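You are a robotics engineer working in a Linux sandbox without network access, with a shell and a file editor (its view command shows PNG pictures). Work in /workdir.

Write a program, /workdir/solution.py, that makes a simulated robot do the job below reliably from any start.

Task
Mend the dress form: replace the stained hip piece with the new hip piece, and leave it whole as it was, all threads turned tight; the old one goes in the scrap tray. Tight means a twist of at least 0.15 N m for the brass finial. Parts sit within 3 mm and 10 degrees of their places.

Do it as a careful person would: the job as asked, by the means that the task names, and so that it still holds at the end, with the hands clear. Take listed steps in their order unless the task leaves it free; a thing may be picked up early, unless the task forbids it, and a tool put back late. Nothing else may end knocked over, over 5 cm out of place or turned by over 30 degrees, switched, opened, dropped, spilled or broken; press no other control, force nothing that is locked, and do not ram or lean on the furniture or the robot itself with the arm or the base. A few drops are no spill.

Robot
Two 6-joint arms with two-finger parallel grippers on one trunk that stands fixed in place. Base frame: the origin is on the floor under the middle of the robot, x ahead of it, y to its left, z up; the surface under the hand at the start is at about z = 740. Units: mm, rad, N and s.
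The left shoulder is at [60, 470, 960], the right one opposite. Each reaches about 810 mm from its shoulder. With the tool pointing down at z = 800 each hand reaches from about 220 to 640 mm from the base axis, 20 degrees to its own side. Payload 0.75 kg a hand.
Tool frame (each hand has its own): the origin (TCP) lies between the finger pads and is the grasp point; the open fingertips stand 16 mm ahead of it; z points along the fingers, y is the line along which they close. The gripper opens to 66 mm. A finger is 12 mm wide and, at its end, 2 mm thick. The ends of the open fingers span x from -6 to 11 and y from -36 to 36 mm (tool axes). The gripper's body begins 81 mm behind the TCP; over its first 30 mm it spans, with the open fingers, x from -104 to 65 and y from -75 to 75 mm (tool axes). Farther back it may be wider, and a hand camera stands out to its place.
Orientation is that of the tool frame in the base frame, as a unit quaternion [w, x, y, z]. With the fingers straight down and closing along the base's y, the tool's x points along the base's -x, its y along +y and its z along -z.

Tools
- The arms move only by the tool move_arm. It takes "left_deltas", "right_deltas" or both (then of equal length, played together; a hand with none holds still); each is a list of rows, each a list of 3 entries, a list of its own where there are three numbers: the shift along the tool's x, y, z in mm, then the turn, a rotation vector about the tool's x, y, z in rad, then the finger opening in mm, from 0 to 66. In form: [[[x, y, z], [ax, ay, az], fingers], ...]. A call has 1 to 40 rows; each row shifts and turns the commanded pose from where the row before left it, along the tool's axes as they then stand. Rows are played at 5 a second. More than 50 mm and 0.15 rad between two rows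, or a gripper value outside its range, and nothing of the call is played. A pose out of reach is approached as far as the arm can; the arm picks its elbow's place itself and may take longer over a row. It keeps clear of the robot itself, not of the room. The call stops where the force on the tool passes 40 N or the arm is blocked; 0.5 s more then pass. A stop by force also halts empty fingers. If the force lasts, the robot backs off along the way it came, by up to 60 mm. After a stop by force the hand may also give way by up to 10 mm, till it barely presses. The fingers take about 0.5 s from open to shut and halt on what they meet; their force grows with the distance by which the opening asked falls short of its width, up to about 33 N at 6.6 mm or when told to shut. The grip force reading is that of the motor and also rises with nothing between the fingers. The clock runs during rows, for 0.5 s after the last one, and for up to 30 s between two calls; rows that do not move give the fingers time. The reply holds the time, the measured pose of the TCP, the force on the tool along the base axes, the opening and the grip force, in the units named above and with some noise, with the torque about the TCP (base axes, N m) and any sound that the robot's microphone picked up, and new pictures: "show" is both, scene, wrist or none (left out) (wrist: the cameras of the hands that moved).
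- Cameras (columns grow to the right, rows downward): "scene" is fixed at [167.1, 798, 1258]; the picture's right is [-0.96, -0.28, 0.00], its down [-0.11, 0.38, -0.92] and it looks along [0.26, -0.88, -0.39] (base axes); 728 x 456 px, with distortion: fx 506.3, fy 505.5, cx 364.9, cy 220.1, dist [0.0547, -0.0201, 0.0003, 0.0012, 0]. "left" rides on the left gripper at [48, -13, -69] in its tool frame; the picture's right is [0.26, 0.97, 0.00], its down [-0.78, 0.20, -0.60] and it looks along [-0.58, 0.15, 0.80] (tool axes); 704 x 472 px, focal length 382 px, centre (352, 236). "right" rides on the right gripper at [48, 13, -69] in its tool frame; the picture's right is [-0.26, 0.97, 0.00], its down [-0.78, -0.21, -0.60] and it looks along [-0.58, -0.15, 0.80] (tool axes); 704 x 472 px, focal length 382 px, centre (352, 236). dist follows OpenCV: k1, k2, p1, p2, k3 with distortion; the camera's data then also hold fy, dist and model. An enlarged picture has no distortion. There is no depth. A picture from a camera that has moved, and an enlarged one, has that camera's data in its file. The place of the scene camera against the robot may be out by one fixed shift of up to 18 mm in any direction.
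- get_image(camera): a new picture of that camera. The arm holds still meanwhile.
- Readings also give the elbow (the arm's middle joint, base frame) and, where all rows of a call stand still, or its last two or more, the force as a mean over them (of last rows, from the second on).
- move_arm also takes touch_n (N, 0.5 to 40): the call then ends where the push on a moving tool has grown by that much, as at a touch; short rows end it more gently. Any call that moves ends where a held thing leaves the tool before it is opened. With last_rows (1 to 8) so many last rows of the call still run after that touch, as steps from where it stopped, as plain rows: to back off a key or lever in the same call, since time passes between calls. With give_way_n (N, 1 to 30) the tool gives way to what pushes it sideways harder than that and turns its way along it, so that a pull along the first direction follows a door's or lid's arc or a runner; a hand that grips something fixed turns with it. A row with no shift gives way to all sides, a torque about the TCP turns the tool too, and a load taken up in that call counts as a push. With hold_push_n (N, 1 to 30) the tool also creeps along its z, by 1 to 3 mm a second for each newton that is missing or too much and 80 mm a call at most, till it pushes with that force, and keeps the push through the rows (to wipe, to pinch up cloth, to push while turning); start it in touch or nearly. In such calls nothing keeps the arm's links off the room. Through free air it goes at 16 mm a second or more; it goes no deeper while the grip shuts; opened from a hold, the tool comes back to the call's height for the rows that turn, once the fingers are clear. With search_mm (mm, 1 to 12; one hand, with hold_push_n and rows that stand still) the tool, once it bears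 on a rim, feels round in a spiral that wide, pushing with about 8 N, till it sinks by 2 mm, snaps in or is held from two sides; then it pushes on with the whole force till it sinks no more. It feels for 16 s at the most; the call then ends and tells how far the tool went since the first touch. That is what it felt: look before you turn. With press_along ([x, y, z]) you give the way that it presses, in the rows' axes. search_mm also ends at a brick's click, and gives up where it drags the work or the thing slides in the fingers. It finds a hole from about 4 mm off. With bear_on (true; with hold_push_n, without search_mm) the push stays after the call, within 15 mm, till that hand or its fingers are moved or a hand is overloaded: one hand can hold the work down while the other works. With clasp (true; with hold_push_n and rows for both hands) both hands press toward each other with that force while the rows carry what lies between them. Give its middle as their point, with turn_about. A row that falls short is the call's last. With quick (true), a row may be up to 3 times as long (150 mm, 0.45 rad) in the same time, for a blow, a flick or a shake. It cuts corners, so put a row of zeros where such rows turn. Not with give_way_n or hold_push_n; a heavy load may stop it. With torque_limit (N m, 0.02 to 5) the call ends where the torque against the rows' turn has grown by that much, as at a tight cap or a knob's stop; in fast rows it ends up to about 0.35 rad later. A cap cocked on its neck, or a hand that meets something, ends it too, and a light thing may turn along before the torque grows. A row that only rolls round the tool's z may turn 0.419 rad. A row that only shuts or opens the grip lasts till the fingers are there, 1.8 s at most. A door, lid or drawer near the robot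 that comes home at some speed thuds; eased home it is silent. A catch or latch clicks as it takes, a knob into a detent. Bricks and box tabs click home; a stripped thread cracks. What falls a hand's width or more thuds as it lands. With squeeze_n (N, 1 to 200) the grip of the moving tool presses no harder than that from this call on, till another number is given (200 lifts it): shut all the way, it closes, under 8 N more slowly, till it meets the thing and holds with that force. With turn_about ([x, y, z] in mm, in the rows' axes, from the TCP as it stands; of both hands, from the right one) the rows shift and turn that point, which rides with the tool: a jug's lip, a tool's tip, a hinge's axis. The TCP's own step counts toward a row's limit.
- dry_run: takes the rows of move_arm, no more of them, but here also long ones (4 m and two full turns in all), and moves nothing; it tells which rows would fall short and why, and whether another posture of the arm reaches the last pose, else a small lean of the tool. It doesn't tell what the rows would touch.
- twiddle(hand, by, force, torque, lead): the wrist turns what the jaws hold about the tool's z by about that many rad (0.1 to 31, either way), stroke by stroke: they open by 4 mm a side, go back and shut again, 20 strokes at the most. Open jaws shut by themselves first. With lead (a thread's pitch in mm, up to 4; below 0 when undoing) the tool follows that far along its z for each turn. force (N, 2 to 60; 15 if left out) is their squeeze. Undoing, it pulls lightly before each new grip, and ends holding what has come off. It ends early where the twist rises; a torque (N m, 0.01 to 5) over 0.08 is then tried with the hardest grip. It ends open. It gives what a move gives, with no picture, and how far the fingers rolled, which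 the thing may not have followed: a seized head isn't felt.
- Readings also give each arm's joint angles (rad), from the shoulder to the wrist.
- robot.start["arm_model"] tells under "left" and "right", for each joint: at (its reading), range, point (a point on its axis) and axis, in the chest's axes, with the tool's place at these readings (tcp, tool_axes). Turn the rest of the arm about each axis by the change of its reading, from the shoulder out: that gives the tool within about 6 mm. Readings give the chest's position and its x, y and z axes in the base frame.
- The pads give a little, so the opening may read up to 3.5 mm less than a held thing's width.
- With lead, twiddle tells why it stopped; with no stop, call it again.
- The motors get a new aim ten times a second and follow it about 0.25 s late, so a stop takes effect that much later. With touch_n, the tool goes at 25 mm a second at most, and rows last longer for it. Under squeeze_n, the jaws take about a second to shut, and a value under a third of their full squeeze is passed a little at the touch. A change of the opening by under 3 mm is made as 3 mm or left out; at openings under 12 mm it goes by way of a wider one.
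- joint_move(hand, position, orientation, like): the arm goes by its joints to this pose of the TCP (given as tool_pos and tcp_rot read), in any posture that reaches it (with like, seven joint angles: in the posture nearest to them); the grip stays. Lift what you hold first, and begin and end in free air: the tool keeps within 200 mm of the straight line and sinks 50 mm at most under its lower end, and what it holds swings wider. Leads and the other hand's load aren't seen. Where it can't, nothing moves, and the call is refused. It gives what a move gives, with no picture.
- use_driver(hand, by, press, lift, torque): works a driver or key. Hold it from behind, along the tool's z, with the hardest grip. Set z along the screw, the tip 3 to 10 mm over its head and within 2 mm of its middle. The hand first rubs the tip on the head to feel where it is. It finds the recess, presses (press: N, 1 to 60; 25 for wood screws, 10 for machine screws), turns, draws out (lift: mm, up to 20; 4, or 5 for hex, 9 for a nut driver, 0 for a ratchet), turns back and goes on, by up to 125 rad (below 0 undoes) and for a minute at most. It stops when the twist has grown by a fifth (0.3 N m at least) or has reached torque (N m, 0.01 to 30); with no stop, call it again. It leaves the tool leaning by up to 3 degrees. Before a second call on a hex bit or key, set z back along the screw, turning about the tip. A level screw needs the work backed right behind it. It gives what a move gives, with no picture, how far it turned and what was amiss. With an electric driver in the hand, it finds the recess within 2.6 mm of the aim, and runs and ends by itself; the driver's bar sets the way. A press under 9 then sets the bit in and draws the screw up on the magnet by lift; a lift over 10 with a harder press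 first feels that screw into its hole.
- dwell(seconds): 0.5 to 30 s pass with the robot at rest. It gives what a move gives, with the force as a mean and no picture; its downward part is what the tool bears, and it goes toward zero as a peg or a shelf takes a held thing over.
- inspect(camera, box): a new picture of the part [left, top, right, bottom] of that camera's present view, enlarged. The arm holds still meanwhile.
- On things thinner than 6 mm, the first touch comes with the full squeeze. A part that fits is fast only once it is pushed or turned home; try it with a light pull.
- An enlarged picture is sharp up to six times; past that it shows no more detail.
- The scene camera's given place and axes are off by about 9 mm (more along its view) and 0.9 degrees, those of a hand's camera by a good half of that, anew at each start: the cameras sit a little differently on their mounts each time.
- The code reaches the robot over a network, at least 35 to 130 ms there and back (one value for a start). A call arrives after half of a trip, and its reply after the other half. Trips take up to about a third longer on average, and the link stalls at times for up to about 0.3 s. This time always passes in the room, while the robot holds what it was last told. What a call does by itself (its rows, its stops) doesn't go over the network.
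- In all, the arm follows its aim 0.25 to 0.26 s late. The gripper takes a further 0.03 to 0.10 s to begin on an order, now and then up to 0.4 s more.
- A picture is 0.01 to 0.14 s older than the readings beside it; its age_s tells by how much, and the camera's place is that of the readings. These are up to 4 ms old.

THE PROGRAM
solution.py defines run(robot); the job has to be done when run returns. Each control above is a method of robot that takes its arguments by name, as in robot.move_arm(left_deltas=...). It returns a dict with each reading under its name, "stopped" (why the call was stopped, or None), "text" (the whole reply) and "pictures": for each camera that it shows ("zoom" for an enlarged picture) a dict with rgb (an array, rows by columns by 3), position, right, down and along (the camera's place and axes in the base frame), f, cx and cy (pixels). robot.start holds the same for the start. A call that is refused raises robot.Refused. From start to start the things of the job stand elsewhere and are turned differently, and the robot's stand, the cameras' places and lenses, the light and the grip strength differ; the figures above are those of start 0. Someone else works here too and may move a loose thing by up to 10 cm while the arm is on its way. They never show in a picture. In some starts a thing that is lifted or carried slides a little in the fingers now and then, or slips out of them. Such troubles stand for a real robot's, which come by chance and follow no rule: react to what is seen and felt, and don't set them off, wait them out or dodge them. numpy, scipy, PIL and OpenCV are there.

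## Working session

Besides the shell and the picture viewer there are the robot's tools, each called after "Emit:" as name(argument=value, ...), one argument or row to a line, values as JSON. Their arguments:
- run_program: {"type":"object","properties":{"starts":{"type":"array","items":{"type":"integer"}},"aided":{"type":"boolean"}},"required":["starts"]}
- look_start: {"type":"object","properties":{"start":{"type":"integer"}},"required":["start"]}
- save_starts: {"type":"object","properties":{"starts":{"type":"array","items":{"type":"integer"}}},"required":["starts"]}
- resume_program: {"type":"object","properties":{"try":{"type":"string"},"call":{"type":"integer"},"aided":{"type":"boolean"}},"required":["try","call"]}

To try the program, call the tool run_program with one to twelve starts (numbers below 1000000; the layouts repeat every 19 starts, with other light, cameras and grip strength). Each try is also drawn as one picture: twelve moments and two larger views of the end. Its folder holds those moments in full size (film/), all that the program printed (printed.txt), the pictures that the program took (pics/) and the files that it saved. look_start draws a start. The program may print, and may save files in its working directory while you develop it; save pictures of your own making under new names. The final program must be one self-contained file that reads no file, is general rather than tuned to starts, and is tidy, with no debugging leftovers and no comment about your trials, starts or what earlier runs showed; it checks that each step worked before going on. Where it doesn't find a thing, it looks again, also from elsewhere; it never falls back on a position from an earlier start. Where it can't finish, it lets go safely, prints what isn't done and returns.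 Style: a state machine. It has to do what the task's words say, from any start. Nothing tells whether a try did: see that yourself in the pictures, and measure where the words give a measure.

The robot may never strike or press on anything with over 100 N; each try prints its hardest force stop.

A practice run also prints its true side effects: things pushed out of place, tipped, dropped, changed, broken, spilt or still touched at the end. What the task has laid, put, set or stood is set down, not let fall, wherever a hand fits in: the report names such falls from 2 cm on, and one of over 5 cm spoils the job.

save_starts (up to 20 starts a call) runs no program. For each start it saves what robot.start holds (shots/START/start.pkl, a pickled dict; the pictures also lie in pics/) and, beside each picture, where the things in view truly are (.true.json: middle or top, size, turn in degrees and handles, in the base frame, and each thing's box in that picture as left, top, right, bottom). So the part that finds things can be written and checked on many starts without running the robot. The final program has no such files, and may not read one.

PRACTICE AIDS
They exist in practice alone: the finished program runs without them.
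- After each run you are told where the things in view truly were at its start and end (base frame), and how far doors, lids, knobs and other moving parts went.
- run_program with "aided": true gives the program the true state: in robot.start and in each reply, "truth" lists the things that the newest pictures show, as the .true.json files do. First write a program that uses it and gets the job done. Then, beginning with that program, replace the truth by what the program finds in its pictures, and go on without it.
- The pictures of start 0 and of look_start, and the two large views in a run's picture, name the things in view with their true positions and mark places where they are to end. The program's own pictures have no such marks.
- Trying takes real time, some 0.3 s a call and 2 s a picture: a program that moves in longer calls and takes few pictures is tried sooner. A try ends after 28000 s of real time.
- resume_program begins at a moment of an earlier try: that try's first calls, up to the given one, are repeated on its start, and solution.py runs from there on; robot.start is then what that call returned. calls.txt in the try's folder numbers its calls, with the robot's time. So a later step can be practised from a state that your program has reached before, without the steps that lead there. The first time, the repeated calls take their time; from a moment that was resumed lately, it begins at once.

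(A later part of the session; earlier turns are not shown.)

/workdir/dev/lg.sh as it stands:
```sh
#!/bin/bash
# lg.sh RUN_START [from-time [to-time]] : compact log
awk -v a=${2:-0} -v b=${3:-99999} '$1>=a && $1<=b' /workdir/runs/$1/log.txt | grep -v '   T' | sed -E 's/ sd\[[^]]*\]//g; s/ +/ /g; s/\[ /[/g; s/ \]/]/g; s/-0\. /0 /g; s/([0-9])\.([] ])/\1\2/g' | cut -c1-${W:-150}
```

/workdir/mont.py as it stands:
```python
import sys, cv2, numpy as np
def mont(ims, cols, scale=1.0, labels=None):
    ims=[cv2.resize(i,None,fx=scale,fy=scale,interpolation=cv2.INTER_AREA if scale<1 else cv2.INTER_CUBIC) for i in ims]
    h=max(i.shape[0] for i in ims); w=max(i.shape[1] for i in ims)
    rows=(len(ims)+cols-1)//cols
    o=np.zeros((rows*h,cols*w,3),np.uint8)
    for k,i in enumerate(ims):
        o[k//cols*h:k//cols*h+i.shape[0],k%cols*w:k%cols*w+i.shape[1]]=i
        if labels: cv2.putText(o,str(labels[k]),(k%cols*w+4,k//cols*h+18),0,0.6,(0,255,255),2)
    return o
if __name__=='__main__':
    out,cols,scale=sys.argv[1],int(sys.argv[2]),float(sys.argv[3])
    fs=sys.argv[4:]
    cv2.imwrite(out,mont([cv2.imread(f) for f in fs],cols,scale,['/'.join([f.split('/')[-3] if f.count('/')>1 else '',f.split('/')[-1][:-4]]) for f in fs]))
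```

```bash
cd /workdir; dev/lg.sh 032_start4 140 235 | grep 'fit#\|calib' | cut -c1-110; head -30 runs/032_start4/log.txt | grep calib; grep calib runs/032_start{2,6,12,17}/log.txt
```

```text
 146.2 calib [1315, 1988] 274 [1.8, 1.8]
 146.2 fit#7 8 stand s0.58 n5579 d[-0.5 0.2 -0.4 -0.2 0.1 0.1]
 146.2 fit#8 8 stand s0.54 n5591 d[-0.5 0.2 -0.4 -0.2 0.1 0.1]
 146.2 fit#9 26 leaflet s0.67 n1395 d[1.8 1.6 0.1 0 0 0.2]
 146.2 fit#10 26 scrap tray s0.51 n1831 d[-0.5 -0.5 0.1 0 0 0.2]
 146.2 fit#11 26 spare part board s0.69 n2224 d[-1 -0.3 -0.2 0 0 0.1]
 146.2 fit#12 26 new hip piece s0.61 n2792 d[-0.7 0.1 -0.8 -0.1 0 -0.1]
 146.2 fit#13 26 table s0.44 n2063 d[1 5.2 0.1 0 0 -0.6]
 161.3 fit#14 1 stand s0.51 n612 d[0.3 1.6 -0.4 0 0 -0.3]
 173.8 fit#15 1 stand s0.53 n224 d[-0.6 -3.2 0.3 0 0 -0]
 173.8 fit#16 1 finial s0.57 n95 d[-1.3 1.3 0.1 -0.2 0.1 -0]
 181.4 fit#17 2 stand s0.63 n464 d[1 -1.1 1 0 0 0.6]
 181.4 fit#18 2 finial s0.60 n197 d[-1.3 1.3 0.3 -0.2 0 -0]
 197.9 fit#19 2 stand s0.61 n473 d[2.4 0.8 0.2 0 0 2.5]
 197.9 fit#20 2 finial s0.63 n198 d[-1.4 1.2 -0.1 0.3 0.4 0]
 215.6 fit#21 2 stand s0.62 n468 d[2.1 0 0 0 0 1.9]
 215.6 fit#22 2 finial s0.63 n197 d[-1.4 1.1 -0.1 0.1 0.1 0]
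 233.2 fit#23 2 stand s0.63 n463 d[2.1 0.2 0.2 0 0 2]
 233.2 fit#24 2 finial s0.64 n197 d[-1.4 1 -0.1 0 0 0]
  74.9 calib [660, 1137] 161 [2.0, 2.0]
runs/032_start2/log.txt:  75.7 calib [1036, 949] 187 [1.9, 1.9]
runs/032_start2/log.txt: 148.4 calib [2001, 1635] 318 [1.8, 1.8]
runs/032_start6/log.txt:  75.6 calib [502, 1263] 173 [2.0, 1.9]
runs/032_start6/log.txt: 158.2 calib [1082, 2126] 284 [1.8, 1.8]
runs/032_start12/log.txt:  75.2 calib [1189, 670] 205 [3.1, 2.2]
runs/032_start12/log.txt: 144.3 calib [1965, 1435] 292 [1.8, 1.8]
runs/032_start17/log.txt:  76.9 calib [349, 1152] 147 [2.1, 2.2]
runs/032_start17/log.txt: 153.1 calib [784, 2224] 281 [1.8, 1.8]
```

```bash
cd /workdir; python3 mont.py v/a.jpg 1 1.0 runs/032_start4/f/021.jpg runs/032_start4/f/022.jpg
```

```text
(no output)
```

View /workdir/v/a.jpg

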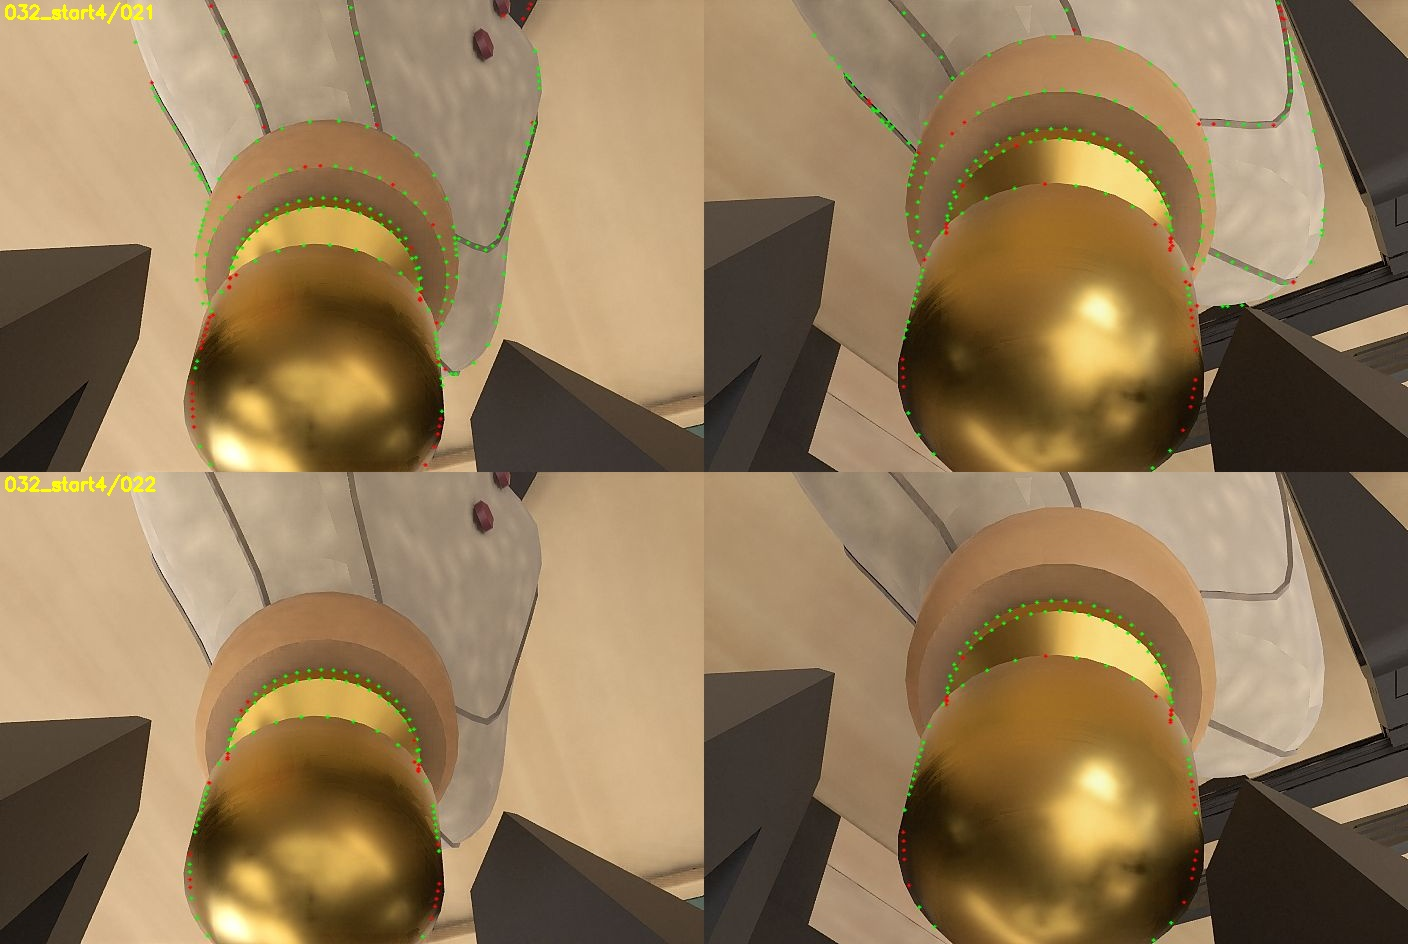

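```bash
cd /workdir; for s in 17 18 9 4 2 3 6 12; do echo -n "$s: "; grep height runs/032_start$s/log.txt | head -1 | grep -o 'tilt[0-9.]*'; done; grep '!!' runs/032_start{12,9,3,6,17,4,18}/log.txt | cut -d/ -f2,3 | cut -c1-130
```

```text
17: tilt0.1
18: tilt0.2
9: tilt0.0
4: tilt0.5
2: tilt0.2
3: tilt0.1
6: tilt0.2
12: tilt0.0
032_start12/log.txt: 812.7 !! Lost('the neck ring is not where it was')
032_start12/log.txt: 826.6 !! Lost('the neck ring is not where it was')
032_start12/log.txt:1017.4 !! Lost('the finial is not where it was')
032_start12/log.txt:1021.4 !! Trouble("the finial doesn't come up")
032_start12/log.txt:1039.2 !! Lost('the finial is not where it was')
032_start9/log.txt: 443.0 !! Trouble("the finial doesn't come up")
032_start9/log.txt: 445.9 !! Trouble('the left arm stopped: stopped in row 8 (left hand): the held thing left the tool; the comman
032_start9/log.txt: 940.0 !! Lost('the neck ring is not where it was')
032_start9/log.txt: 963.4 !! Trouble('the right arm stopped: right hand out of reach, approached as far as the arm can')
032_start3/log.txt: 675.6 !! Trouble("the new hip piece doesn't go on the post")
032_start3/log.txt:1341.3 !! Trouble('the stand has crept from under the fingers')
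032_start3/log.txt:1500.8 !! Trouble('the left arm stopped: left hand out of reach, approached as far as the arm can')
032_start3/log.txt:1519.7 !! Trouble('the right arm stopped: stopped in row 8 (right hand): the held thing left the tool; the comm
032_start6/log.txt: 703.1 !! Lost('the stand is not where it was')
032_start6/log.txt:1394.3 !! Lost('the stand is not where it was')
032_start6/log.txt:1446.8 !! Trouble('the left arm stopped: stopped in row 7 (left hand): the held thing left the tool; the comman
032_start17/log.txt: 662.5 !! Lost('the stand is not where it was')
032_start4/log.txt: 286.4 !! Trouble('the stand has crept from under the fingers')
032_start4/log.txt: 396.4 !! Trouble('the stand has crept from under the fingers')
032_start4/log.txt: 629.5 !! Trouble('the right arm stopped: right hand out of reach, approached as far as the arm can')
032_start4/log.txt: 660.5 !! Trouble('the left arm stopped: stopped in row 6 (left hand): the held thing left the tool; the comman
032_start4/log.txt: 780.1 !! Trouble("the new hip piece doesn't go on the post")
032_start18/log.txt: 635.3 !! Lost('the stained hip piece is not where it was')
```

```bash
cd /workdir; dev/lg.sh 032_start12 785 845 | cut -c1-135; echo ...; dev/lg.sh 032_start12 955 1052 | cut -c1-135
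```

```text
 789.2 go right [0.94 0.27 1.86 -1.39 -0.51 -0.2] err [-1.5 1 -1.1]
 789.2 fit#131 2 neck ring s0.57 n255 d[0.2 0 -0.9 -0.4 0.9 -0] | stand s0.60 n340 d[-0.1 -1.3 -0.5 0 0 0.1]
 791.6 glide left [293 181 990] left [-0.9 1 -1.3 0.2 0 0] F [1.8, -1.2, 0.2]
 793.6 glide left [293 181 974] left [-0.6 -0.2 0.1 0.1 0 -0] F [1.5, -1.0, 1.5]
 793.6 settle left [-0.6 -0.2 0.1 0.1 0 -0] -> [-0.6 -0.2 0.1 0.1 0 -0] miss 0.6 n0
 793.6 fit#132 1 neck ring s0.71 n125 d[0.4 -0.6 0.5 0.9 -0.9 -0] | stand s0.53 n114 d[0 0 -0.1 0 0 -0.1]
 798.9 settle left [-0.7 0.8 -0.4 -0.8 1 -0.2] -> [0.3 0.2 -0.9 -1 0.4 0.9] miss 0.6 n4
 798.9 fit#133 1 neck ring s0.72 n127 d[0.3 -0.5 0.1 0 -0.1 -0] | stand s0.55 n114 d[0 0 0 0 0 -0.1]
 801.5 glide left [293 182 963] left [0.4 0.1 1.2 0 -0.4 -0.2] F [1.1, -0.9, -0.8]
 803.2 glide left [293 182 957] left [0 0.5 -2.3 0.3 0.1 -0.2] F [-0.5, -1.1, 5.7]
 804.8 glide left [293 182 954] left [0 0.4 -3.7 0.4 0.2 -0.1] F [-1.0, 1.2, 2.2]
 806.7 glide left [293 182 951] left [-0.2 0.7 -4.2 0.4 0.1 -0] F [-0.5, 0.3, 3.8]
 808.5 glide left [293 182 948] left [-0.2 1.2 -4.7 0.5 0.5 0.1] F [0.1, -0.4, 8.0]
 810.4 glide left [293 182 945] left [0.3 1 -4.6 0.7 0.4 0.2] F [1.3, -1.4, 5.4]
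 812.7 go right [0.95 0.32 1.87 -1.43 -0.48 -0.18] err [0.1 -0.2 -0.6]
 812.7 fit#134 1 neck ring s0.24 n65 d[1.5 0.5 0 0.2 -0.9 0] | stand s0.45 n202 d[0 -1.1 -0.2 0 0 -0.1]
 812.7 !! Lost('the neck ring is not where it was')
 812.7 == recover call 318 
 812.7 fit#135 1 neck ring s0.17 n118 d[-0.1 -1.4 3 -1.9 0.6 -0]
 812.7 fit#136 1 neck ring s0.18 n97 d[-0.9 0.3 -0.2 0.2 1.2 -0]
 812.7 fit#137 1 neck ring s0.13 n108 d[0.4 -0.8 3.9 -1.6 -0.5 -0]
 812.7 fit#138 1 neck ring s0.15 n86 d[-1.2 0.6 -1.6 3.7 1.4 -0]
 812.7 fit#139 1 neck ring s0.07 n98 d[-0.6 -0.3 3 -0.2 2.2 0]
 812.7 fit#140 1 neck ring s0.08 n96 d[0.5 1.9 1.7 -1.2 2.3 -0]
 812.7 fit#141 1 neck ring s0.15 n110 d[-1.6 0 7 -0.8 1.2 0]
 812.7 fit#142 1 neck ring s0.04 n26 d[-1.3 2.3 0.8 -0.6 -0.7 -0]
 812.7 fit#143 1 neck ring s0.33 n39 d[-0.7 2 1.7 -1 -1.4 0]
 812.7 fit#144 1 neck ring s0.06 n26 d[0.2 0.1 0.9 0.1 -0.9 -0]
 812.7 fit#145 1 neck ring s0.31 n34 d[-1.3 2.3 0.6 2.6 0.9 -0]
 812.7 fit#146 1 neck ring s0.02 n20 d[-0.7 -0.3 -0.3 0 0 0]
 812.7 fit#147 1 neck ring s0.15 n57 d[-1.3 0.2 -1.3 1.2 -0.2 0]
 812.7 fit#148 1 neck ring s0.16 n43 d[-2.8 2.5 3.4 -0.7 -0.7 -0]
 812.7 fit#149 1 neck ring s0.09 n15 d[0 -0.3 0.1 0.3 0 0]
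 812.7 fit#150 1 neck ring s0.08 n16 d[0.3 0 -0.1 0.3 -0.7 0]
 812.7 fit#151 1 neck ring s0.11 n10 d[-0.2 0.3 0.3 0.1 -0.2 -0]
 812.7 fit#152 1 neck ring s0.11 n19 d[0.2 0.6 0 0.1 -0.3 0]
 812.7 fit#153 1 neck ring s0.11 n10 d[-0.5 0.2 0.3 0.1 -0.1 -0]
 812.7 fit#154 1 neck ring s0.06 n34 d[0.9 0.3 -0.2 -0.2 0.4 -0]
 812.7 fit#155 1 neck ring s0.09 n7 d[-0.7 -0.3 0 0.1 -0.2 -0]
 817.4 glide left [293 181 1014] left [0.5 0 0.1 0.2 -0.1 0.1] F [0.0, 0.2, -0.3]
 817.4 == decide call 320 
 817.4 == put call 320 neck ring
 817.4 way left dip72 az81 cost12 [293.7 182 937.9] yaw110 tilt0.0 0s
 824.1 go right [0 -0.51 1.87 0 1.5 -0.3] err [2.1 0.9 1.4]
 826.6 go left [-1.03 0.28 1.41 0.25 1.8 -2.43] err [0.1 0.1 -0.1]
 826.6 fit#156 1 neck ring s0.17 n128 d[0.6 -1 1 0.2 -1.7 -0]
 826.6 fit#157 1 neck ring s0.16 n126 d[-0.8 2.2 -2.4 1.5 1.1 -0]
 826.6 fit#158 1 neck ring s0.16 n131 d[1.1 -0.9 -0.5 -6 -2.9 -0]
 826.6 fit#159 1 neck ring s0.11 n129 d[-1.5 -1 -1.7 1 -1.5 0]
 826.6 fit#160 1 neck ring s0.20 n121 d[-0.8 -2.9 2.9 -3.1 3.8 0]
 826.6 fit#161 1 neck ring s0.03 n132 d[0.1 -0.3 -1.5 0.7 -0.6 0]
 826.6 fit#162 1 neck ring s0.11 n118 d[0.8 -1.2 3.2 0.4 1.9 0]
 826.6 fit#163 1 neck ring s0.17 n133 d[-0.9 1.6 1.4 -5.5 1.8 0]
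 826.6 fit#164 1 neck ring s0.11 n138 d[-1.5 5.3 -1.8 -2.7 2.3 -0]
 826.6 fit#165 1 neck ring s0.06 n125 d[-0.1 -0.5 -0.5 0.1 1.6 0]
 826.6 fit#166 1 neck ring s0.11 n130 d[-1.1 1.7 1.2 1.8 -1.5 0]
 826.6 fit#167 1 neck ring s0.09 n115 d[2 -1.4 1.9 4.4 3 0]
 826.6 fit#168 1 neck ring s0.05 n132 d[0.3 1 1.7 3.6 0.6 -0]
 826.6 fit#169 1 neck ring s0.07 n115 d[1.6 -0.8 -1.2 -2.2 0.4 0]
 826.6 fit#170 1 neck ring s0.04 n130 d[0.6 2.2 2.1 -3.2 -0.1 0]
 826.6 fit#171 1 neck ring s0.07 n134 d[0.2 1.5 2.3 -3.5 -0.7 0]
 826.6 fit#172 1 neck ring s0.04 n132 d[0.9 2.2 2.5 -2 0 -0]
 826.6 fit#173 1 neck ring s0.01 n133 d[2.5 1.4 1 -0.4 0.8 -0]
 826.6 fit#174 1 neck ring s0.04 n125 d[0 0.4 2.2 1 -0.2 -0]
 826.6 fit#175 1 neck ring s0.17 n135 d[2.8 -0.4 0.7 -13.8 -3.5 0]
 826.6 fit#176 1 neck ring s0.05 n126 d[-0.7 -0.7 -0.2 0.4 0.3 0]
 826.6 !! Lost('the neck ring is not where it was')
 826.6 == recover call 323 
 826.6 fit#177 1 neck ring s0.18 n127 d[-0.2 -0.7 0.8 0.1 0.6 -0]
 826.6 fit#178 1 neck ring s0.15 n126 d[-0.9 1.9 -2.2 1.3 1.3 -0]
 826.6 fit#179 1 neck ring s0.16 n131 d[1 -1.1 -0.5 -6.2 -2.5 -0]
 826.6 fit#180 1 neck ring s0.10 n130 d[-1.4 -0.7 -1.9 1 -1.6 0]
 826.6 fit#181 1 neck ring s0.19 n121 d[-0.7 -3 2.9 -3.1 3.6 0]
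 826.6 fit#182 1 neck ring s0.05 n132 d[-1.7 -0.9 -1.3 2 0.3 -0]
 826.6 fit#183 1 neck ring s0.09 n117 d[1.5 0.5 1.8 0.4 -0.6 -0]
 826.6 fit#184 1 neck ring s0.16 n131 d[-0.6 1.9 1.2 -5.2 1 -0]
 826.6 fit#185 1 neck ring s0.11 n139 d[-1.3 5.1 -1.5 -2.5 1.8 -0]
 826.6 fit#186 1 neck ring s0.06 n133 d[-0.2 -0.6 -0.5 -0.1 1.9 0]
 826.6 fit#187 1 neck ring s0.11 n130 d[-1 1.7 1.2 1.8 -1.9 0]
 826.6 fit#188 1 neck ring s0.09 n115 d[1.3 -0.9 1.2 3.8 2.7 0]
 826.6 fit#189 1 neck ring s0.05 n133 d[0.1 1.1 1.6 3.5 1.1 -0]
 826.6 fit#190 1 neck ring s0.08 n116 d[1.5 -0.5 -1.4 -2.2 0.6 0]
 826.6 fit#191 1 neck ring s0.04 n133 d[0.4 2.5 2.1 -2.4 0.2 0]
 826.6 fit#192 1 neck ring s0.07 n133 d[0.8 1.4 2.4 -3.4 -2.1 0]
 826.6 fit#193 1 neck ring s0.06 n128 d[1.9 2 1.9 -4.8 -2 -0]
 826.6 fit#194 1 neck ring s0.00 n131 d[1.9 1.1 1.8 -0.5 1.2 -0]
 826.6 fit#195 1 neck ring s0.03 n126 d[0 0.3 2.2 2.3 -0.2 0]
 826.6 fit#196 1 neck ring s0.16 n135 d[1.4 -0.5 0.8 -13.8 -0.5 0]
 826.6 fit#197 1 neck ring s0.07 n123 d[0.8 -1.6 0.6 0.3 -0.7 -0]
 834.6 go left [-0.96 0.78 1.27 0.49 1.04 -1.54] err [0.6 0.1 2.2]
 837.3 glide left [436 74 797] left [1.2 -1.7 -0.1 -0.2 -0.2 -0.1] F [-0.8, 2.4, -0.3]
 838.9 glide left [436 74 794] left [0.8 -0.8 -0.1 -0.2 -0.2 -0] F [-0.7, 0.6, 0.2]
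 840.4 glide left [436 74 791] left [-0.2 -0.3 1.2 0 0.1 -0.2] F [1.9, -2.1, -1.0]
 841.6 glide left [436 74 788] left [0.2 0.3 -1 0.1 0 0.1] F [0.9, 0.7, 0.6]
 843.3 glide left [436 74 785] left [0 0 -2.1 0.2 0.1 -0.1] F [-0.6, 1.7, 0.8]
 844.9 glide left [436 74 782] left [0.7 -0.9 0.2 -0.1 -0.2 -0.1] F [-1.7, 1.4, -0.5]
...
 958.0 go right [0 -0.51 1.87 0 1.5 -0.3] err [-1.2 2.2 -1.1]
 962.7 go left [-0.18 0.58 1.33 -0.01 1.21 -2.13] err [0 -0.1 0.9]
 962.7 fit#210 1 finial s0.57 n86 d[-0.8 -0.5 0.1 0.9 2.1 0]
 964.8 go left [-0.17 0.68 1.39 -0.01 1.04 -2.13] err [-0.5 0.4 -1]
 964.8 fit#211 1 finial s0.63 n94 d[0.3 0.5 -0.4 0 0 0]
 967.4 settle left [1.6 -0.8 -1.2 0.9 2.1 0.2] -> [0 0.2 -0.8 0.8 0.6 -0] miss 1.0 n2
 969.7 glide left [557 380 766] left [0.6 -1.1 -0.6 0.1 -0.1 0] F [-0.7, -0.7, 0.6]
 969.7 fit#212 1 finial s0.55 n102 d[0.2 -0.1 0.4 -0.2 -0.3 -0]
 971.1 settle left [0.7 -1.1 -0.2 0 -0.4 0] -> [-0.5 0.4 -0.5 0.3 0 0] miss 0.8 n1
 973.0 jaws left 0 {'squeeze_n': 15} 24.4
 976.2 glide left [557 380 816] left [1.1 -0.7 0.6 -0.2 -0.1 0.1] F [-0.2, -0.5, -1.0]
 976.2 fit#213 1 finial s0.56 n88 d[0.5 -0.3 1.1 -0.4 0.5 -0]
 976.2 fit#214 1 finial s0.56 n88 d[-0.3 1.8 1 6.8 3.2 -0]
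 976.2 fit#215 1 finial s0.57 n87 d[1.3 -2.5 1 -7.6 -2.2 0]
 976.2 fit#216 1 finial s0.43 n107 d[-1.4 4.3 -1.1 11.1 3.9 0]
 976.2 fit#217 1 finial s0.50 n65 d[0.6 -0.4 2.1 -0.4 2 0]
 976.2 fit#218 1 finial s0.30 n118 d[-2.6 6.9 -4.1 14.4 4.6 0]
 976.2 fit#219 1 finial s0.53 n43 d[1.8 -0.1 1.8 -2.3 -2.8 -0]
 976.2 fit#220 1 finial s0.57 n88 d[0.5 -0.3 6 -0.4 0.4 0]
 976.2 fit#221 1 finial s0.54 n91 d[-0.3 1.8 5.9 6.5 3.1 -0]
 976.2 fit#222 1 finial s0.57 n88 d[1.1 -2.2 5 -7.5 -2.9 -0]
 976.2 fit#223 1 finial s0.38 n110 d[-1.7 4.6 2.5 9.3 3.7 -0]
 976.2 fit#224 1 finial s0.42 n63 d[0.1 1 4.1 0.6 1.4 0]
 976.2 fit#225 1 finial s0.32 n112 d[-3.1 7.8 -1.9 13.5 4.7 0]
 976.2 fit#226 1 finial s0.41 n41 d[0.6 1.1 3.1 -0.9 0.4 0]
 976.2 fit#227 1 finial s0.44 n97 d[-0.6 0.9 7.5 -2.2 0.3 0]
 976.2 fit#228 1 finial s0.45 n96 d[-1.6 3.2 6.7 3.3 3.3 -0]
 976.2 fit#229 1 finial s0.41 n74 d[-1.1 -0.2 4.6 -0.6 6.7 0]
 976.2 fit#230 1 finial s0.34 n111 d[-2.9 5.9 3.5 6.7 4.3 -0]
 976.2 fit#231 1 finial s0.42 n74 d[0.8 -2.4 6.6 -5.1 1.6 0]
 976.2 fit#232 1 finial s0.12 n160 d[1 -0.3 4.1 -4.7 -3.2 0]
 976.2 fit#233 1 finial s0.27 n40 d[0.7 2.4 -0.2 1.4 -0.7 -0]
 976.2 == put call 401 finial
 976.2 way left dip90 az64 cost14 [294.3 182.6 953.1] yaw169 tilt0.0 0s
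 983.3 go left [-0.87 0.04 1.68 -0.02 1.41 -2.01] err [0.1 1 1.4]
 983.3 fit#234 1 finial s0.58 n90 d[-0.1 -0.2 0.2 -0.5 0 0]
 983.3 fit#235 1 finial s0.48 n100 d[0.8 1.9 -1.4 2.6 -1.5 0]
 983.3 fit#236 1 finial s0.43 n74 d[0.7 2.6 0.1 5.8 -0.5 0]
 983.3 fit#237 1 finial s0.43 n109 d[1.8 4.1 -2.7 9.1 -5.3 0]
 983.3 fit#238 1 finial s0.50 n65 d[0.2 0.4 0.9 0.6 1.1 0]
 983.3 fit#239 1 finial s0.36 n120 d[2.6 6.6 -5.8 14.8 -8.1 -0]
 983.3 fit#240 1 finial s0.54 n40 d[1.1 -1 2.6 -2 0.7 -0]
 983.3 fit#241 1 finial s0.55 n93 d[-0.1 0.8 2.4 -1.4 1.1 -0]
 983.3 fit#242 1 finial s0.45 n104 d[0.8 2 3.1 1.8 -1.4 0]
 983.3 fit#243 1 finial s0.54 n92 d[-1 -1.1 2.4 -8.1 4.3 0]
 983.3 fit#244 1 finial s0.41 n114 d[1.8 4.2 1.6 7.6 -5 0]
 983.3 fit#245 1 finial s0.50 n65 d[0.2 0.5 5.7 0.5 1.1 0]
 983.3 fit#246 1 finial s0.33 n115 d[2.7 6.3 -1.9 9.3 -9.3 0]
 983.3 fit#247 1 finial s0.27 n33 d[1 -0.8 0.2 -0.1 0.7 0]
 983.3 fit#248 1 finial s0.48 n96 d[0 1.9 5.1 -2 0.1 0]
 983.3 fit#249 1 finial s0.15 n104 d[-0.8 -2 0.9 -1 2.5 -0]
 983.3 fit#250 1 finial s0.48 n72 d[-0.9 1.3 3.5 4 4.4 0]
 983.3 fit#251 1 finial s0.18 n120 d[1.5 0 -2.7 -2.2 -5.6 0]
 983.3 fit#252 1 finial s0.50 n62 d[-0.5 1.6 -1.1 0.4 2.7 0]
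 983.3 fit#253 1 finial s0.19 n124 d[1.1 0 1.4 5.7 -1.8 -0]
 983.3 fit#254 1 finial s0.31 n31 d[1.6 1.4 -0.1 0.1 -0.2 -0]
 989.1 go right [1.01 0.43 1.46 0.99 0.66 -1.35] err [-0.1 -0.9 2.4]
 995.0 go right [1.6 0.61 1.48 1.29 -0.92 0.28] err [-0.2 1 1.8]
 995.0 fit#255 2 finial s0.63 n300 d[0 0.3 -2 -0.7 -0.2 -0] | stand s0.53 n469 d[-0.7 -0.2 0.5 0 0 -0.6]
 997.1 glide left [294 184 994] left [0.7 -0.8 0.7 0.1 0 -0.1] F [0.5, -0.6, -0.9]
1002.2 settle left [0.7 -0.8 -0.3 0.1 0 -0.1] -> [0 0.3 -0.2 0.4 0.2 -0.1] miss 0.5 n4
1002.2 fit#256 1 finial s0.50 n153 d[0 0.2 0.1 0.5 -0.7 0] | stand s0.64 n223 d[-0.2 0 0.1 0 0 -0.1]
1004.7 glide left [295 184 982] left [0.5 -0.7 0 0 0 0.1] F [1.5, -0.8, -0.5]
1006.3 glide left [295 184 978] left [0.6 -0.3 -2.7 0.3 0.1 0] F [-0.8, -0.1, 1.4]
1008.0 glide left [295 184 975] left [0.6 0.1 -4.6 0.4 0.3 0.1] F [-1.1, 2.3, 2.2]
1009.8 glide left [295 184 972] left [0.9 0.1 -5.8 0.5 0.3 0.1] F [-1.3, 0.3, 5.8]
1012.5 glide left [295 184 969] left [0.9 0.3 -6.2 0.6 0.3 0.1] F [-2.3, 2.4, 4.1]
1015.0 glide left [295 184 966] left [0.4 0.6 -4.3 0.4 0.2 -0.1] F [-1.7, 0.9, 6.5]
1017.4 go right [1.6 0.62 1.48 1.36 -0.87 0.24] err [0.2 0.2 1.2]
1017.4 fit#257 1 finial s0.23 n67 d[0.3 -0.2 0.7 0.9 0.7 -0] | stand s0.69 n202 d[-0.1 -0.1 -0.1 0 0 -0.1]
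1017.4 !! Lost('the finial is not where it was')
1017.4 == recover call 422 
1017.4 fit#258 1 finial s0.31 n35 d[0.6 1.2 0.7 0.2 0.2 -0]
1017.4 fit#259 1 finial s0.31 n45 d[1.2 1.1 0 0 -0.3 0]
1017.4 fit#260 1 finial s0.28 n38 d[1 0.4 0.8 0 -0.3 -0]
1017.4 fit#261 1 finial s0.24 n74 d[1.9 0.7 -1 -0.6 -1.5 0]
1017.4 fit#262 1 finial s0.42 n38 d[0.4 -0.3 1.1 -0.7 1.4 0]
1017.4 fit#263 1 finial s0.23 n83 d[0.9 2 -0.5 5.9 -2.3 -0]
1017.4 fit#264 1 finial s0.39 n36 d[1 -1.2 4 -0.8 1.3 0]
1017.4 fit#265 1 finial s0.27 n32 d[1.2 2.1 2.3 0.7 -1.4 0]
1017.4 fit#266 1 finial s0.31 n45 d[1.2 0.7 4.1 -1.6 1.5 -0]
1017.4 fit#267 1 finial s0.34 n32 d[1.1 1.6 2.6 -0.5 -1.4 -0]
1017.4 fit#268 1 finial s0.32 n35 d[1.9 1.9 1.3 -0.1 -1.2 0]
1017.4 fit#269 1 finial s0.37 n36 d[-0.2 1.4 1.3 -1.9 2.6 0]
1017.4 fit#270 1 finial s0.20 n68 d[0.5 3.1 0.9 2.9 1.7 -0]
1017.4 fit#271 1 finial s0.43 n38 d[1.3 1.2 1.4 -3.1 0 -0]
1017.4 fit#272 1 finial s0.20 n23 d[-1.4 -1.6 -1.8 0.6 -0.6 -0]
1017.4 fit#273 1 finial s0.27 n25 d[-0.5 -0.1 -0.4 2.9 -3.8 0]
1017.4 fit#274 1 finial s0.41 n33 d[-1.9 -4.4 -0.7 -0.5 2.7 0]
1017.4 fit#275 1 finial s0.27 n36 d[1.5 1.2 -1 1.1 -0.3 -0]
1017.4 fit#276 1 finial s0.22 n24 d[-0.9 -2.3 0.3 0.4 0.5 0]
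1017.4 fit#277 1 finial s0.35 n58 d[2.2 1.8 -2.2 -4.2 1.5 0]
1017.4 fit#278 1 finial s0.10 n30 d[0.9 -0.6 -0.9 -0.2 0.3 0]
1021.4 glide left [294 184 1018] left [2 -3.1 17.1 -2.2 -1.7 0] F [1.2, -1.5, -16.5]
1021.4 !! Trouble("the finial doesn't come up")
1021.4 == recover call 424 
1021.4 fit#279 1 finial s0.46 n39 d[0.2 -0.9 1.8 1.4 0.9 0]
1021.4 fit#280 1 finial s0.41 n59 d[-1.1 0.7 -0.5 0.5 2.1 0]
1021.4 fit#281 1 finial s0.28 n40 d[1.4 -1.8 3.6 1.8 -1.1 -0.3]
1021.4 fit#282 1 finial s0.43 n70 d[-1.4 1.5 3.5 6.1 4.6 0]
1021.4 fit#283 1 finial s0.23 n59 d[-0.3 -1.1 3 2.3 1.4 3.3]
1021.4 fit#284 1 finial s0.35 n101 d[0.4 5 2.3 -0.3 0.9 -0]
1021.4 fit#285 1 finial s0.28 n67 d[0.7 -1.8 1.1 -1.5 -0.6 -2.6]
1021.4 fit#286 1 finial s0.39 n46 d[0.9 1.3 0.2 -0.6 -1.4 -0]
1021.4 fit#287 1 finial s0.43 n59 d[-0.7 2.2 1.1 0 0.2 0]
1021.4 fit#288 1 finial s0.26 n39 d[0.4 0.2 2.8 -0.4 -0.7 -0.9]
1021.4 fit#289 1 finial s0.45 n67 d[-1 3.5 3.9 5.9 3.8 0]
1021.4 fit#290 1 finial s0.26 n66 d[0.5 -0.2 7 3 -0.8 1]
1021.4 fit#291 1 finial s0.15 n97 d[-3.5 0.3 2.5 -0.4 1.6 -0]
1021.4 fit#292 1 finial s0.27 n68 d[-0.6 -0.1 3.9 -0.2 1 1.7]
1021.4 fit#293 1 finial s0.53 n60 d[-0.8 4.3 -1.5 -2.5 2.9 0]
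1021.4 fit#294 1 finial s0.38 n51 d[0.2 5.5 -0.3 2.5 1.1 0]
1021.4 fit#295 1 finial s0.31 n40 d[0.6 3.5 0 0.1 0.5 0.6]
1021.4 fit#296 1 finial s0.17 n59 d[0.3 1.8 -2 6.4 -2.7 -0]
1021.4 fit#297 1 finial s0.15 n61 d[2.2 -2.2 1.5 2.1 -0.7 0.5]
1021.4 fit#298 1 finial s0.21 n82 d[-1.8 -0.9 0.1 2.1 -0.1 -0]
1021.4 fit#299 1 finial s0.11 n69 d[0.4 -3.4 -0.9 -3.2 2.8 2.5]
1025.4 glide left [292 187 1050] left [0.5 -0.3 10.4 -1.1 -0.9 0.1] F [0.1, 0.0, -14.2]
1025.4 == decide call 426 
1025.4 == put call 426 finial
1025.4 way left dip90 az35 cost4 [293.4 182.5 953.7] yaw139 tilt0.0 0s
1035.9 go right [0 -0.51 1.87 0 1.5 -0.3] err [0.8 -1.3 1]
1039.2 go left [-0.68 0.11 1.58 -0.38 1.57 -1.27] err [-0.9 -3.9 10.5]
1039.2 fit#300 1 finial s0.19 n49 d[1.9 1.5 -0.5 2.2 -0.2 -0]
1039.2 fit#301 1 finial s0.20 n65 d[0.5 -0.7 0.5 -1 2.7 0]
1039.2 fit#302 1 finial s0.15 n31 d[1.2 -2.4 -1 0.6 0.1 0]
1039.2 fit#303 1 finial s0.22 n63 d[4.6 1.9 -0.9 2.2 -3.6 -0]
1039.2 fit#304 1 finial s0.16 n56 d[1 -1.4 1.1 1.9 -1.4 0]
1039.2 fit#305 1 finial s0.13 n82 d[1.3 -3 -0.5 -0.7 -0.3 0]
1039.2 fit#306 1 finial s0.14 n67 d[-1.1 -2.8 0.5 0.8 -1.3 -0]
1039.2 fit#307 1 finial s0.27 n80 d[-0.3 3 -1.4 -2.5 -1.4 0]
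1039.2 fit#308 1 finial s0.22 n73 d[-0.4 0.5 -0.7 -2.9 3.4 0]
1039.2 fit#309 1 finial s0.02 n28 d[0.5 0.6 -0.7 0.1 0 -0]
1039.2 fit#310 1 finial s0.22 n74 d[3.8 3.1 -1.9 1.2 -3.5 0]
1039.2 fit#311 1 finial s0.15 n54 d[1.2 -2.1 0.8 0.1 -1.5 -0]
1039.2 fit#312 1 finial s0.12 n80 d[-0.3 -3.2 -0.5 1.9 4.2 -0]
1039.2 fit#313 1 finial s0.13 n70 d[-0.2 -1.4 1.4 3.3 -2.3 0]
1039.2 fit#314 1 finial s0.27 n82 d[-0.2 3.5 -0.6 -2.2 -1.9 -0]
1039.2 fit#315 1 finial s0.14 n92 d[-1.2 2.2 -0.9 -2.9 1.4 0]
1039.2 fit#316 1 finial s0.26 n71 d[-1 1.3 0.7 -0.3 -0.9 -0]
1039.2 fit#317 1 finial s0.16 n88 d[2.6 5.2 -3.1 -0.8 -2.1 0]
1039.2 fit#318 1 finial s0.14 n56 d[1.2 -2 0.9 -2.6 -2.6 -0]
1039.2 fit#319 1 finial s0.15 n82 d[-1.1 -1.6 -1.4 3 3.4 -0]
1039.2 fit#320 1 finial s0.13 n66 d[1 -2.8 0.5 -2.3 -1.4 -0]
1039.2 !! Lost('the finial is not where it was')
1044.1 STOP stopped in row 18 (left hand): the force on the tool passed its limit at 44 N (the readings are from after the stop); the c
1051.0 go left [0 -0.51 1.87 0 1.5 0.3] err [-2.4 -4.9 -1.9]
1051.0 END dress form sta [353.0, 132.0, 851.0] -89.0 0; new hip piece [353.0, 132.0, 819.0] 90.0 0; bust piece [351.0, 132.0, 894.0] -
```

```bash
cd /workdir; cat > dev/lg.sh <<'EOF'
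#!/bin/bash
# lg.sh RUN_START [from-time [to-time]] : compact log (runs of fits at one time are cut to the first three)
awk -v a=${2:-0} -v b=${3:-99999} '$1>=a && $1<=b' /workdir/runs/$1/log.txt | grep -v '   T' | awk '{if($2~/^fit#/){k++; if(k>3){if(k==4)print "  ..";next}} else k=0; print}' | sed -E 's/ sd\[[^]]*\]//g; s/ +/ /g; s/\[ /[/g; s/ \]/]/g; s/-0\. /0 /g; s/([0-9])\.([] ])/\1\2/g; s/\.0,/,/g; s/\.0\]/]/g; s/ piece//g; s/left \[([^ ]+ [^ ]+ [^ ]+) [^]]*\] F/rest[\1] F/' | cut -c1-${W:-130}
EOF
dev/lg.sh 032_start9 405 450; echo ...;  dev/lg.sh 032_start9 925 945; echo ...; dev/lg.sh 032_start9 955 965
```

```text
 407.0 fit#43 2 stand s0.62 n501 d[-0.4 0.2 0.1 0 0 0.1]
 407.0 fit#44 2 finial s0.59 n214 d[0.2 0.1 0.3 -0.2 0 -0]
 407.0 height 213.78 stand [468.7 100 739] yaw-45 tilt0.1 [([467, 98, 851], -46.0), ([467, 98, 970], -138.0)]
 408.6 settle left [-0.2 0.1 -3 0.1 0.2 0.1] -> [-0.5 -0.1 -1.2 0 0.2 0] miss 0.8 n1
 409.6 jaws left 0 {'squeeze_n': 200} 23.7
 415.2 swing 38 twist -0.02 open 23.7 off [-0.6 0.5 -0.1] F [2.5, -2.9, 4.5] H [430.7 74.1 773.8] [-2.6, -2, 14.2]
 417.2 jaws left 38.0 {} 37.7
 423.0 fit#45 2 stand s0.59 n497 d[0.4 -0.4 0 0 0 0]
 423.0 fit#46 2 finial s0.70 n212 d[0.4 0.2 0.2 -0.1 -0.1 0]
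 423.0 height 214.00 stand [469.5 99.8 739] yaw-45 tilt0.1 [([467, 99, 851], -46.0), ([468, 99, 970], 22.0)]
 427.1 settle left [0.9 0 1.6 -0.3 -0.2 0] -> [0 0.3 0.7 -0.2 0 0] miss 0.4 n3
 428.2 jaws left 0 {'squeeze_n': 200} 24.1
 433.9 swing 38 twist 0.05 open 24.1 off [0.1 0.6 -0] F [2.4, -3.5, 6] H [430.7 74 773.7] [-1.8, -1.4, 13.3]
 435.5 glide rest[469 100 987]] F [3.8, -3.8, 1]
 437.5 glide rest[470 100 993]] F [-0.7, 2.7, -3.6]
 441.0 swing -42 twist -0.02 open 23.7 off [0.6 0.3 0.8] F [-2.2, 1.6, -5] H [430.8 74.1 773.9] [-1.4, -2.1, 13.2]
 443.0 glide rest[469 100 1014]] F [2.3, -0.7, -14.5]
 443.0 !! Trouble("the finial doesn't come up")
 443.0 == recover call 169 
 443.0 fit#47 1 finial s0.26 n106 d[-2.1 0.7 0.4 0.5 0.7 -0]
 443.0 fit#48 1 finial s0.26 n122 d[-1.4 0.1 0.7 1.1 0.2 -0]
 443.0 fit#49 1 finial s0.34 n88 d[-2.7 2.3 0.1 4 -2.7 0]
 ..
 445.9 STOP stopped in row 8 (left hand): the held thing left the tool; the commanded pose is now the measured one
 445.9 !! Trouble('the left arm stopped: stopped in row 8 (left hand): the held thing left the tool; the commanded pose is now the
 445.9 == recover call 171 
 447.9 jaws left 45 {} 45.5
...
 925.2 glide rest[468 106 952]] F [1, -1.6, 0.8]
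 927.0 glide rest[468 106 949]] F [0.8, -0.7, 3.6]
 929.5 glide rest[468 106 946]] F [-1.3, 0.1, 0.7]
 931.6 glide rest[468 106 943]] F [1.5, -1.4, 3]
 940.0 go right [0.98 0.49 1.85 0.02 -0.5 1.3] err [-0.8 1.4 1.4]
 940.0 fit#115 1 neck ring s0.22 n61 d[-0.4 0.3 -3.7 -0.1 0.7 -0] | stand s0.54 n94 d[1 0 -0.3 0 0 -1]
 940.0 !! Lost('the neck ring is not where it was')
 940.0 == recover call 400 
 940.0 fit#116 1 neck ring s0.17 n105 d[-3.7 2.4 3.4 -3.9 -5.6 0]
 940.0 fit#117 1 neck ring s0.61 n124 d[-0.4 1.3 7.9 -3.7 -4.4 0]
 943.5 glide rest[469 104 1001]] F [-1.4, 1.2, -1.1]
 943.5 == decide call 402 
 943.5 == put call 402 neck ring
 943.5 way left dip72 az-36 cost14 [468.4 104.1 937.5] yaw9 tilt0.1 0s
...
 956.1 go right [0.7 0.49 1.37 1.02 0.73 -1.33] err [-0.6 -1.9 -1.4]
 963.4 !! Trouble('the right arm stopped: right hand out of reach, approached as far as the arm can')
 963.4 == recover call 408 
 963.4 fit#119 1 neck ring s0.65 n129 d[0.1 0 -0.1 0 -0.1 -0]
 963.4 == decide call 409 
 963.4 == put call 409 neck ring
 963.4 way left dip72 az-36 cost13 [468.4 104.1 937.5] yaw9 tilt0.1 0s
```

```bash
cd /workdir; dev/lg.sh 032_start17 655 664; echo ...; dev/lg.sh 032_start6 695 704; echo ...;  dev/lg.sh 032_start6 1383 1447 | grep -v '^ *[0-9.]* go\|settle'; echo ...; dev/lg.sh 032_start3 1490 1501;  echo ...; dev/lg.sh 032_start4 622 662
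```

```text
 655.3 settle left [-1.2 -0.4 0.7 -0.2 0.2 0.1] -> [-0.6 -0.1 -0.4 0 -0.3 -0.1] miss 0.4 n3
 655.3 fit#76 1 new hip s0.82 n148 d[0.2 -0.3 0.1 -0.2 0 0.4] | stand s0.59 n60 d[-0.1 0.1 0 0 0 -0]
 657.7 glide rest[461 -52 992]] F [1.3, -1, 1]
 660.8 glide rest[461 -52 976]] F [-0.8, 1.7, 0.8]
 662.5 glide rest[461 -52 984]] F [2.9, -2.3, -1.2]
 662.5 fit#77 1 new hip s0.83 n191 d[0.2 0.3 0.3 0.5 -0.4 -0.2] | stand s0.20 n8 d[0 0 0 0 0 0]
 662.5 !! Lost('the stand is not where it was')
 662.5 == recover call 269 
 662.5 fit#78 1 new hip s0.75 n135 d[0.7 0.3 0.4 0.2 0 0]
...
 696.4 glide right [302 67 989] rest[-0.3 0 1.8] F [0.2, 0, -0.6]
 696.4 settle right [-0.3 0 0.8 0.1 -0.2 0.1] -> [-0.3 0 0.8 0.1 -0.2 0.1] miss 0.4 n0
 696.4 fit#92 1 bust s0.77 n192 d[0.1 -0.4 0 0.1 0.3 -0.5] | stand s0.59 n56 d[-0.1 0 0 0 0 -0]
 698.7 glide right [302 67 977] rest[0.6 -0.6 1.5] F [0.5, -0.3, -1.5]
 701.3 glide right [302 67 960] rest[0.7 -0.7 -4] F [-0.7, -3, 2]
 703.1 glide right [302 67 969] rest[0 -0.3 1.9] F [0.7, 1.9, -1.1]
 703.1 fit#93 1 bust s0.76 n211 d[0.2 -0.6 0.2 -1.1 -0.2 0.1] | stand s0.16 n7 d[-0.1 -0.1 0 0 0 -0]
 703.1 !! Lost('the stand is not where it was')
 703.1 == recover call 265 
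 703.1 fit#94 1 bust s0.63 n155 d[1.2 2.4 -0.9 -1.1 -0.2 -0.6]
...
1385.5 glide rest[306 73 1003]] F [-0.9, -0.8, -1.5]
1387.9 glide right [307 33 796] rest[2.1 -5.5 -12.7] F [-3.5, -1.8, -3.8]
1390.7 glide right [299 -23 841] rest[-6.1 -5.1 -21.5] F [0.9, 0.7, -0.4]
1394.3 fit#168 1 finial s0.54 n186 d[3 3.9 0 -0.1 0.1 0] | stand s0.29 n171 d[3.3 2.3 0 0 0 0.3]
1394.3 !! Lost('the stand is not where it was')
1394.3 == recover call 700 
1418.8 fit#169 4 stand s0.57 n2344 d[5.4 5.2 -0.5 0.2 -0.4 9.9]
1429.6 fit#170 2 stand s0.59 n1260 d[-0.3 -0.2 0.1 -0.1 0.1 0.3]
1433.2 fit#171 1 neck ring s0.50 n107 d[0.1 0.8 0.8 0.7 -0.4 -0] | stand s0.73 n93 d[0.4 0.6 0.4 0 0 0.8]
1433.2 == decide call 713 
1433.2 == take call 713 finial
1433.2 way left dip90 az178 cost9 [305.4 73.6 949.4] yaw-107 tilt0.3 0s
1438.4 fit#172 1 finial s0.64 n96 d[3.4 3.7 1.6 -0.7 1 0]
1441.8 glide rest[308 78 978]] F [-0.7, 1.1, -0.1]
1441.8 fit#173 1 finial s0.62 n106 d[0.1 0.1 -0.4 0.5 0.2 -0]
1444.9 jaws left 0 {'squeeze_n': 15} 24.5
1446.8 STOP stopped in row 7 (left hand): the held thing left the tool; the commanded pose is now the measured one
1446.8 !! Trouble('the left arm stopped: stopped in row 7 (left hand): the held thing left the tool; the commanded pose is now the
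1446.8 == recover call 721 
...
1490.1 glide rest[402 -41 793]] F [-0.6, 0.5, -10.5]
1492.8 glide rest[361 2 829]] F [-0.6, -0.8, -1.7]
1496.5 go left [-1.25 0.37 1.92 -0.93 -0.71 -0.65] err [-0.6 2 -19.1]
1496.5 fit#187 1 finial s0.41 n163 d[-1.3 2 -0.9 -0.4 -1.5 0] | stand s0.33 n172 d[-6 2.5 -0.1 0 0 0.3]
1496.5 == decide call 826 
1496.5 == take call 826 finial
1496.5 way right dip72 az100 cost26 [425.2 -65 947.7] yaw-64 tilt1.6 0s
1500.8 !! Trouble('the left arm stopped: left hand out of reach, approached as far as the arm can')
1500.8 == recover call 827 
...
 622.2 glide right [438 -350 789] rest[-0.1 -0.4 1] F [-1.3, -1, -0.9]
 622.2 settle right [-0.1 -0.4 1 -0.1 0 0] -> [-0.1 -0.4 1 -0.1 0 0] miss 1.0 n0
 624.1 glide right [438 -350 779] rest[-1.8 -1.1 -4.9] F [-2.1, 1.5, 6.1]
 626.1 glide right [438 -350 776] rest[-1.8 -1.2 -7.8] F [-2.3, 0.2, 8.9]
 627.8 jaws right 66.0 {} 66.0
 629.5 !! Trouble('the right arm stopped: right hand out of reach, approached as far as the arm can')
 629.5 == recover call 231 
 634.7 == decide call 233 
 634.7 == take call 233 new hip
 634.7 way left dip33 az-95 cost21 [383.5 313.6 753.3] yaw85 tilt0.4 0s
 640.3 go right [0 -0.51 1.87 0 1.5 -0.3] err [-0.2 -3.2 2.5]
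 646.3 go left [0.41 0.44 2.01 -0.93 1.44 2.5] err [-0.7 1.1 -0.3]
 646.3 fit#68 1 new hip s0.87 n156 d[-1 -0.2 -0.1 0 0.1 0.4]
 648.1 go left [0.26 0.5 2.1 -1.06 1.28 2.57] err [-2 -0.1 -0.4]
 648.1 fit#69 1 new hip s0.83 n168 d[0.2 -0.2 0.2 0 -0.2 -0]
 649.4 settle left [-3.4 -0.4 -0.3 0 0.2 0.4] -> [-0.1 -0.6 -0.1 -0.1 -0.7 0.9] miss 0.7 n1
 652.3 glide rest[383 321 790]] F [0.4, -0.8, 0.8]
 652.3 fit#70 1 new hip s0.81 n119 d[0.2 0.2 0 0 -0.1 0.3]
 653.6 settle left [0.3 1 -0.9 -0.2 0.1 0.3] -> [-0.2 0.3 0.5 -0.6 0.1 0] miss 0.7 n1
 654.7 jaws left 0 {'squeeze_n': 20} 54.1
 657.9 glide rest[383 321 840]] F [0.2, -0.3, -1.4]
 657.9 fit#71 1 new hip s0.76 n123 d[0.4 -0.1 -0.2 0.2 0.2 0]
 657.9 == put call 245 new hip
 657.9 way left dip33 az-61 cost162 [397.4 61.6 789.2] yaw120 tilt0.5 0s
 660.5 STOP stopped in row 6 (left hand): the held thing left the tool; the commanded pose is now the measured one
 660.5 !! Trouble('the left arm stopped: stopped in row 6 (left hand): the held thing left the tool; the commanded pose is now the
 660.5 == recover call 246 
```

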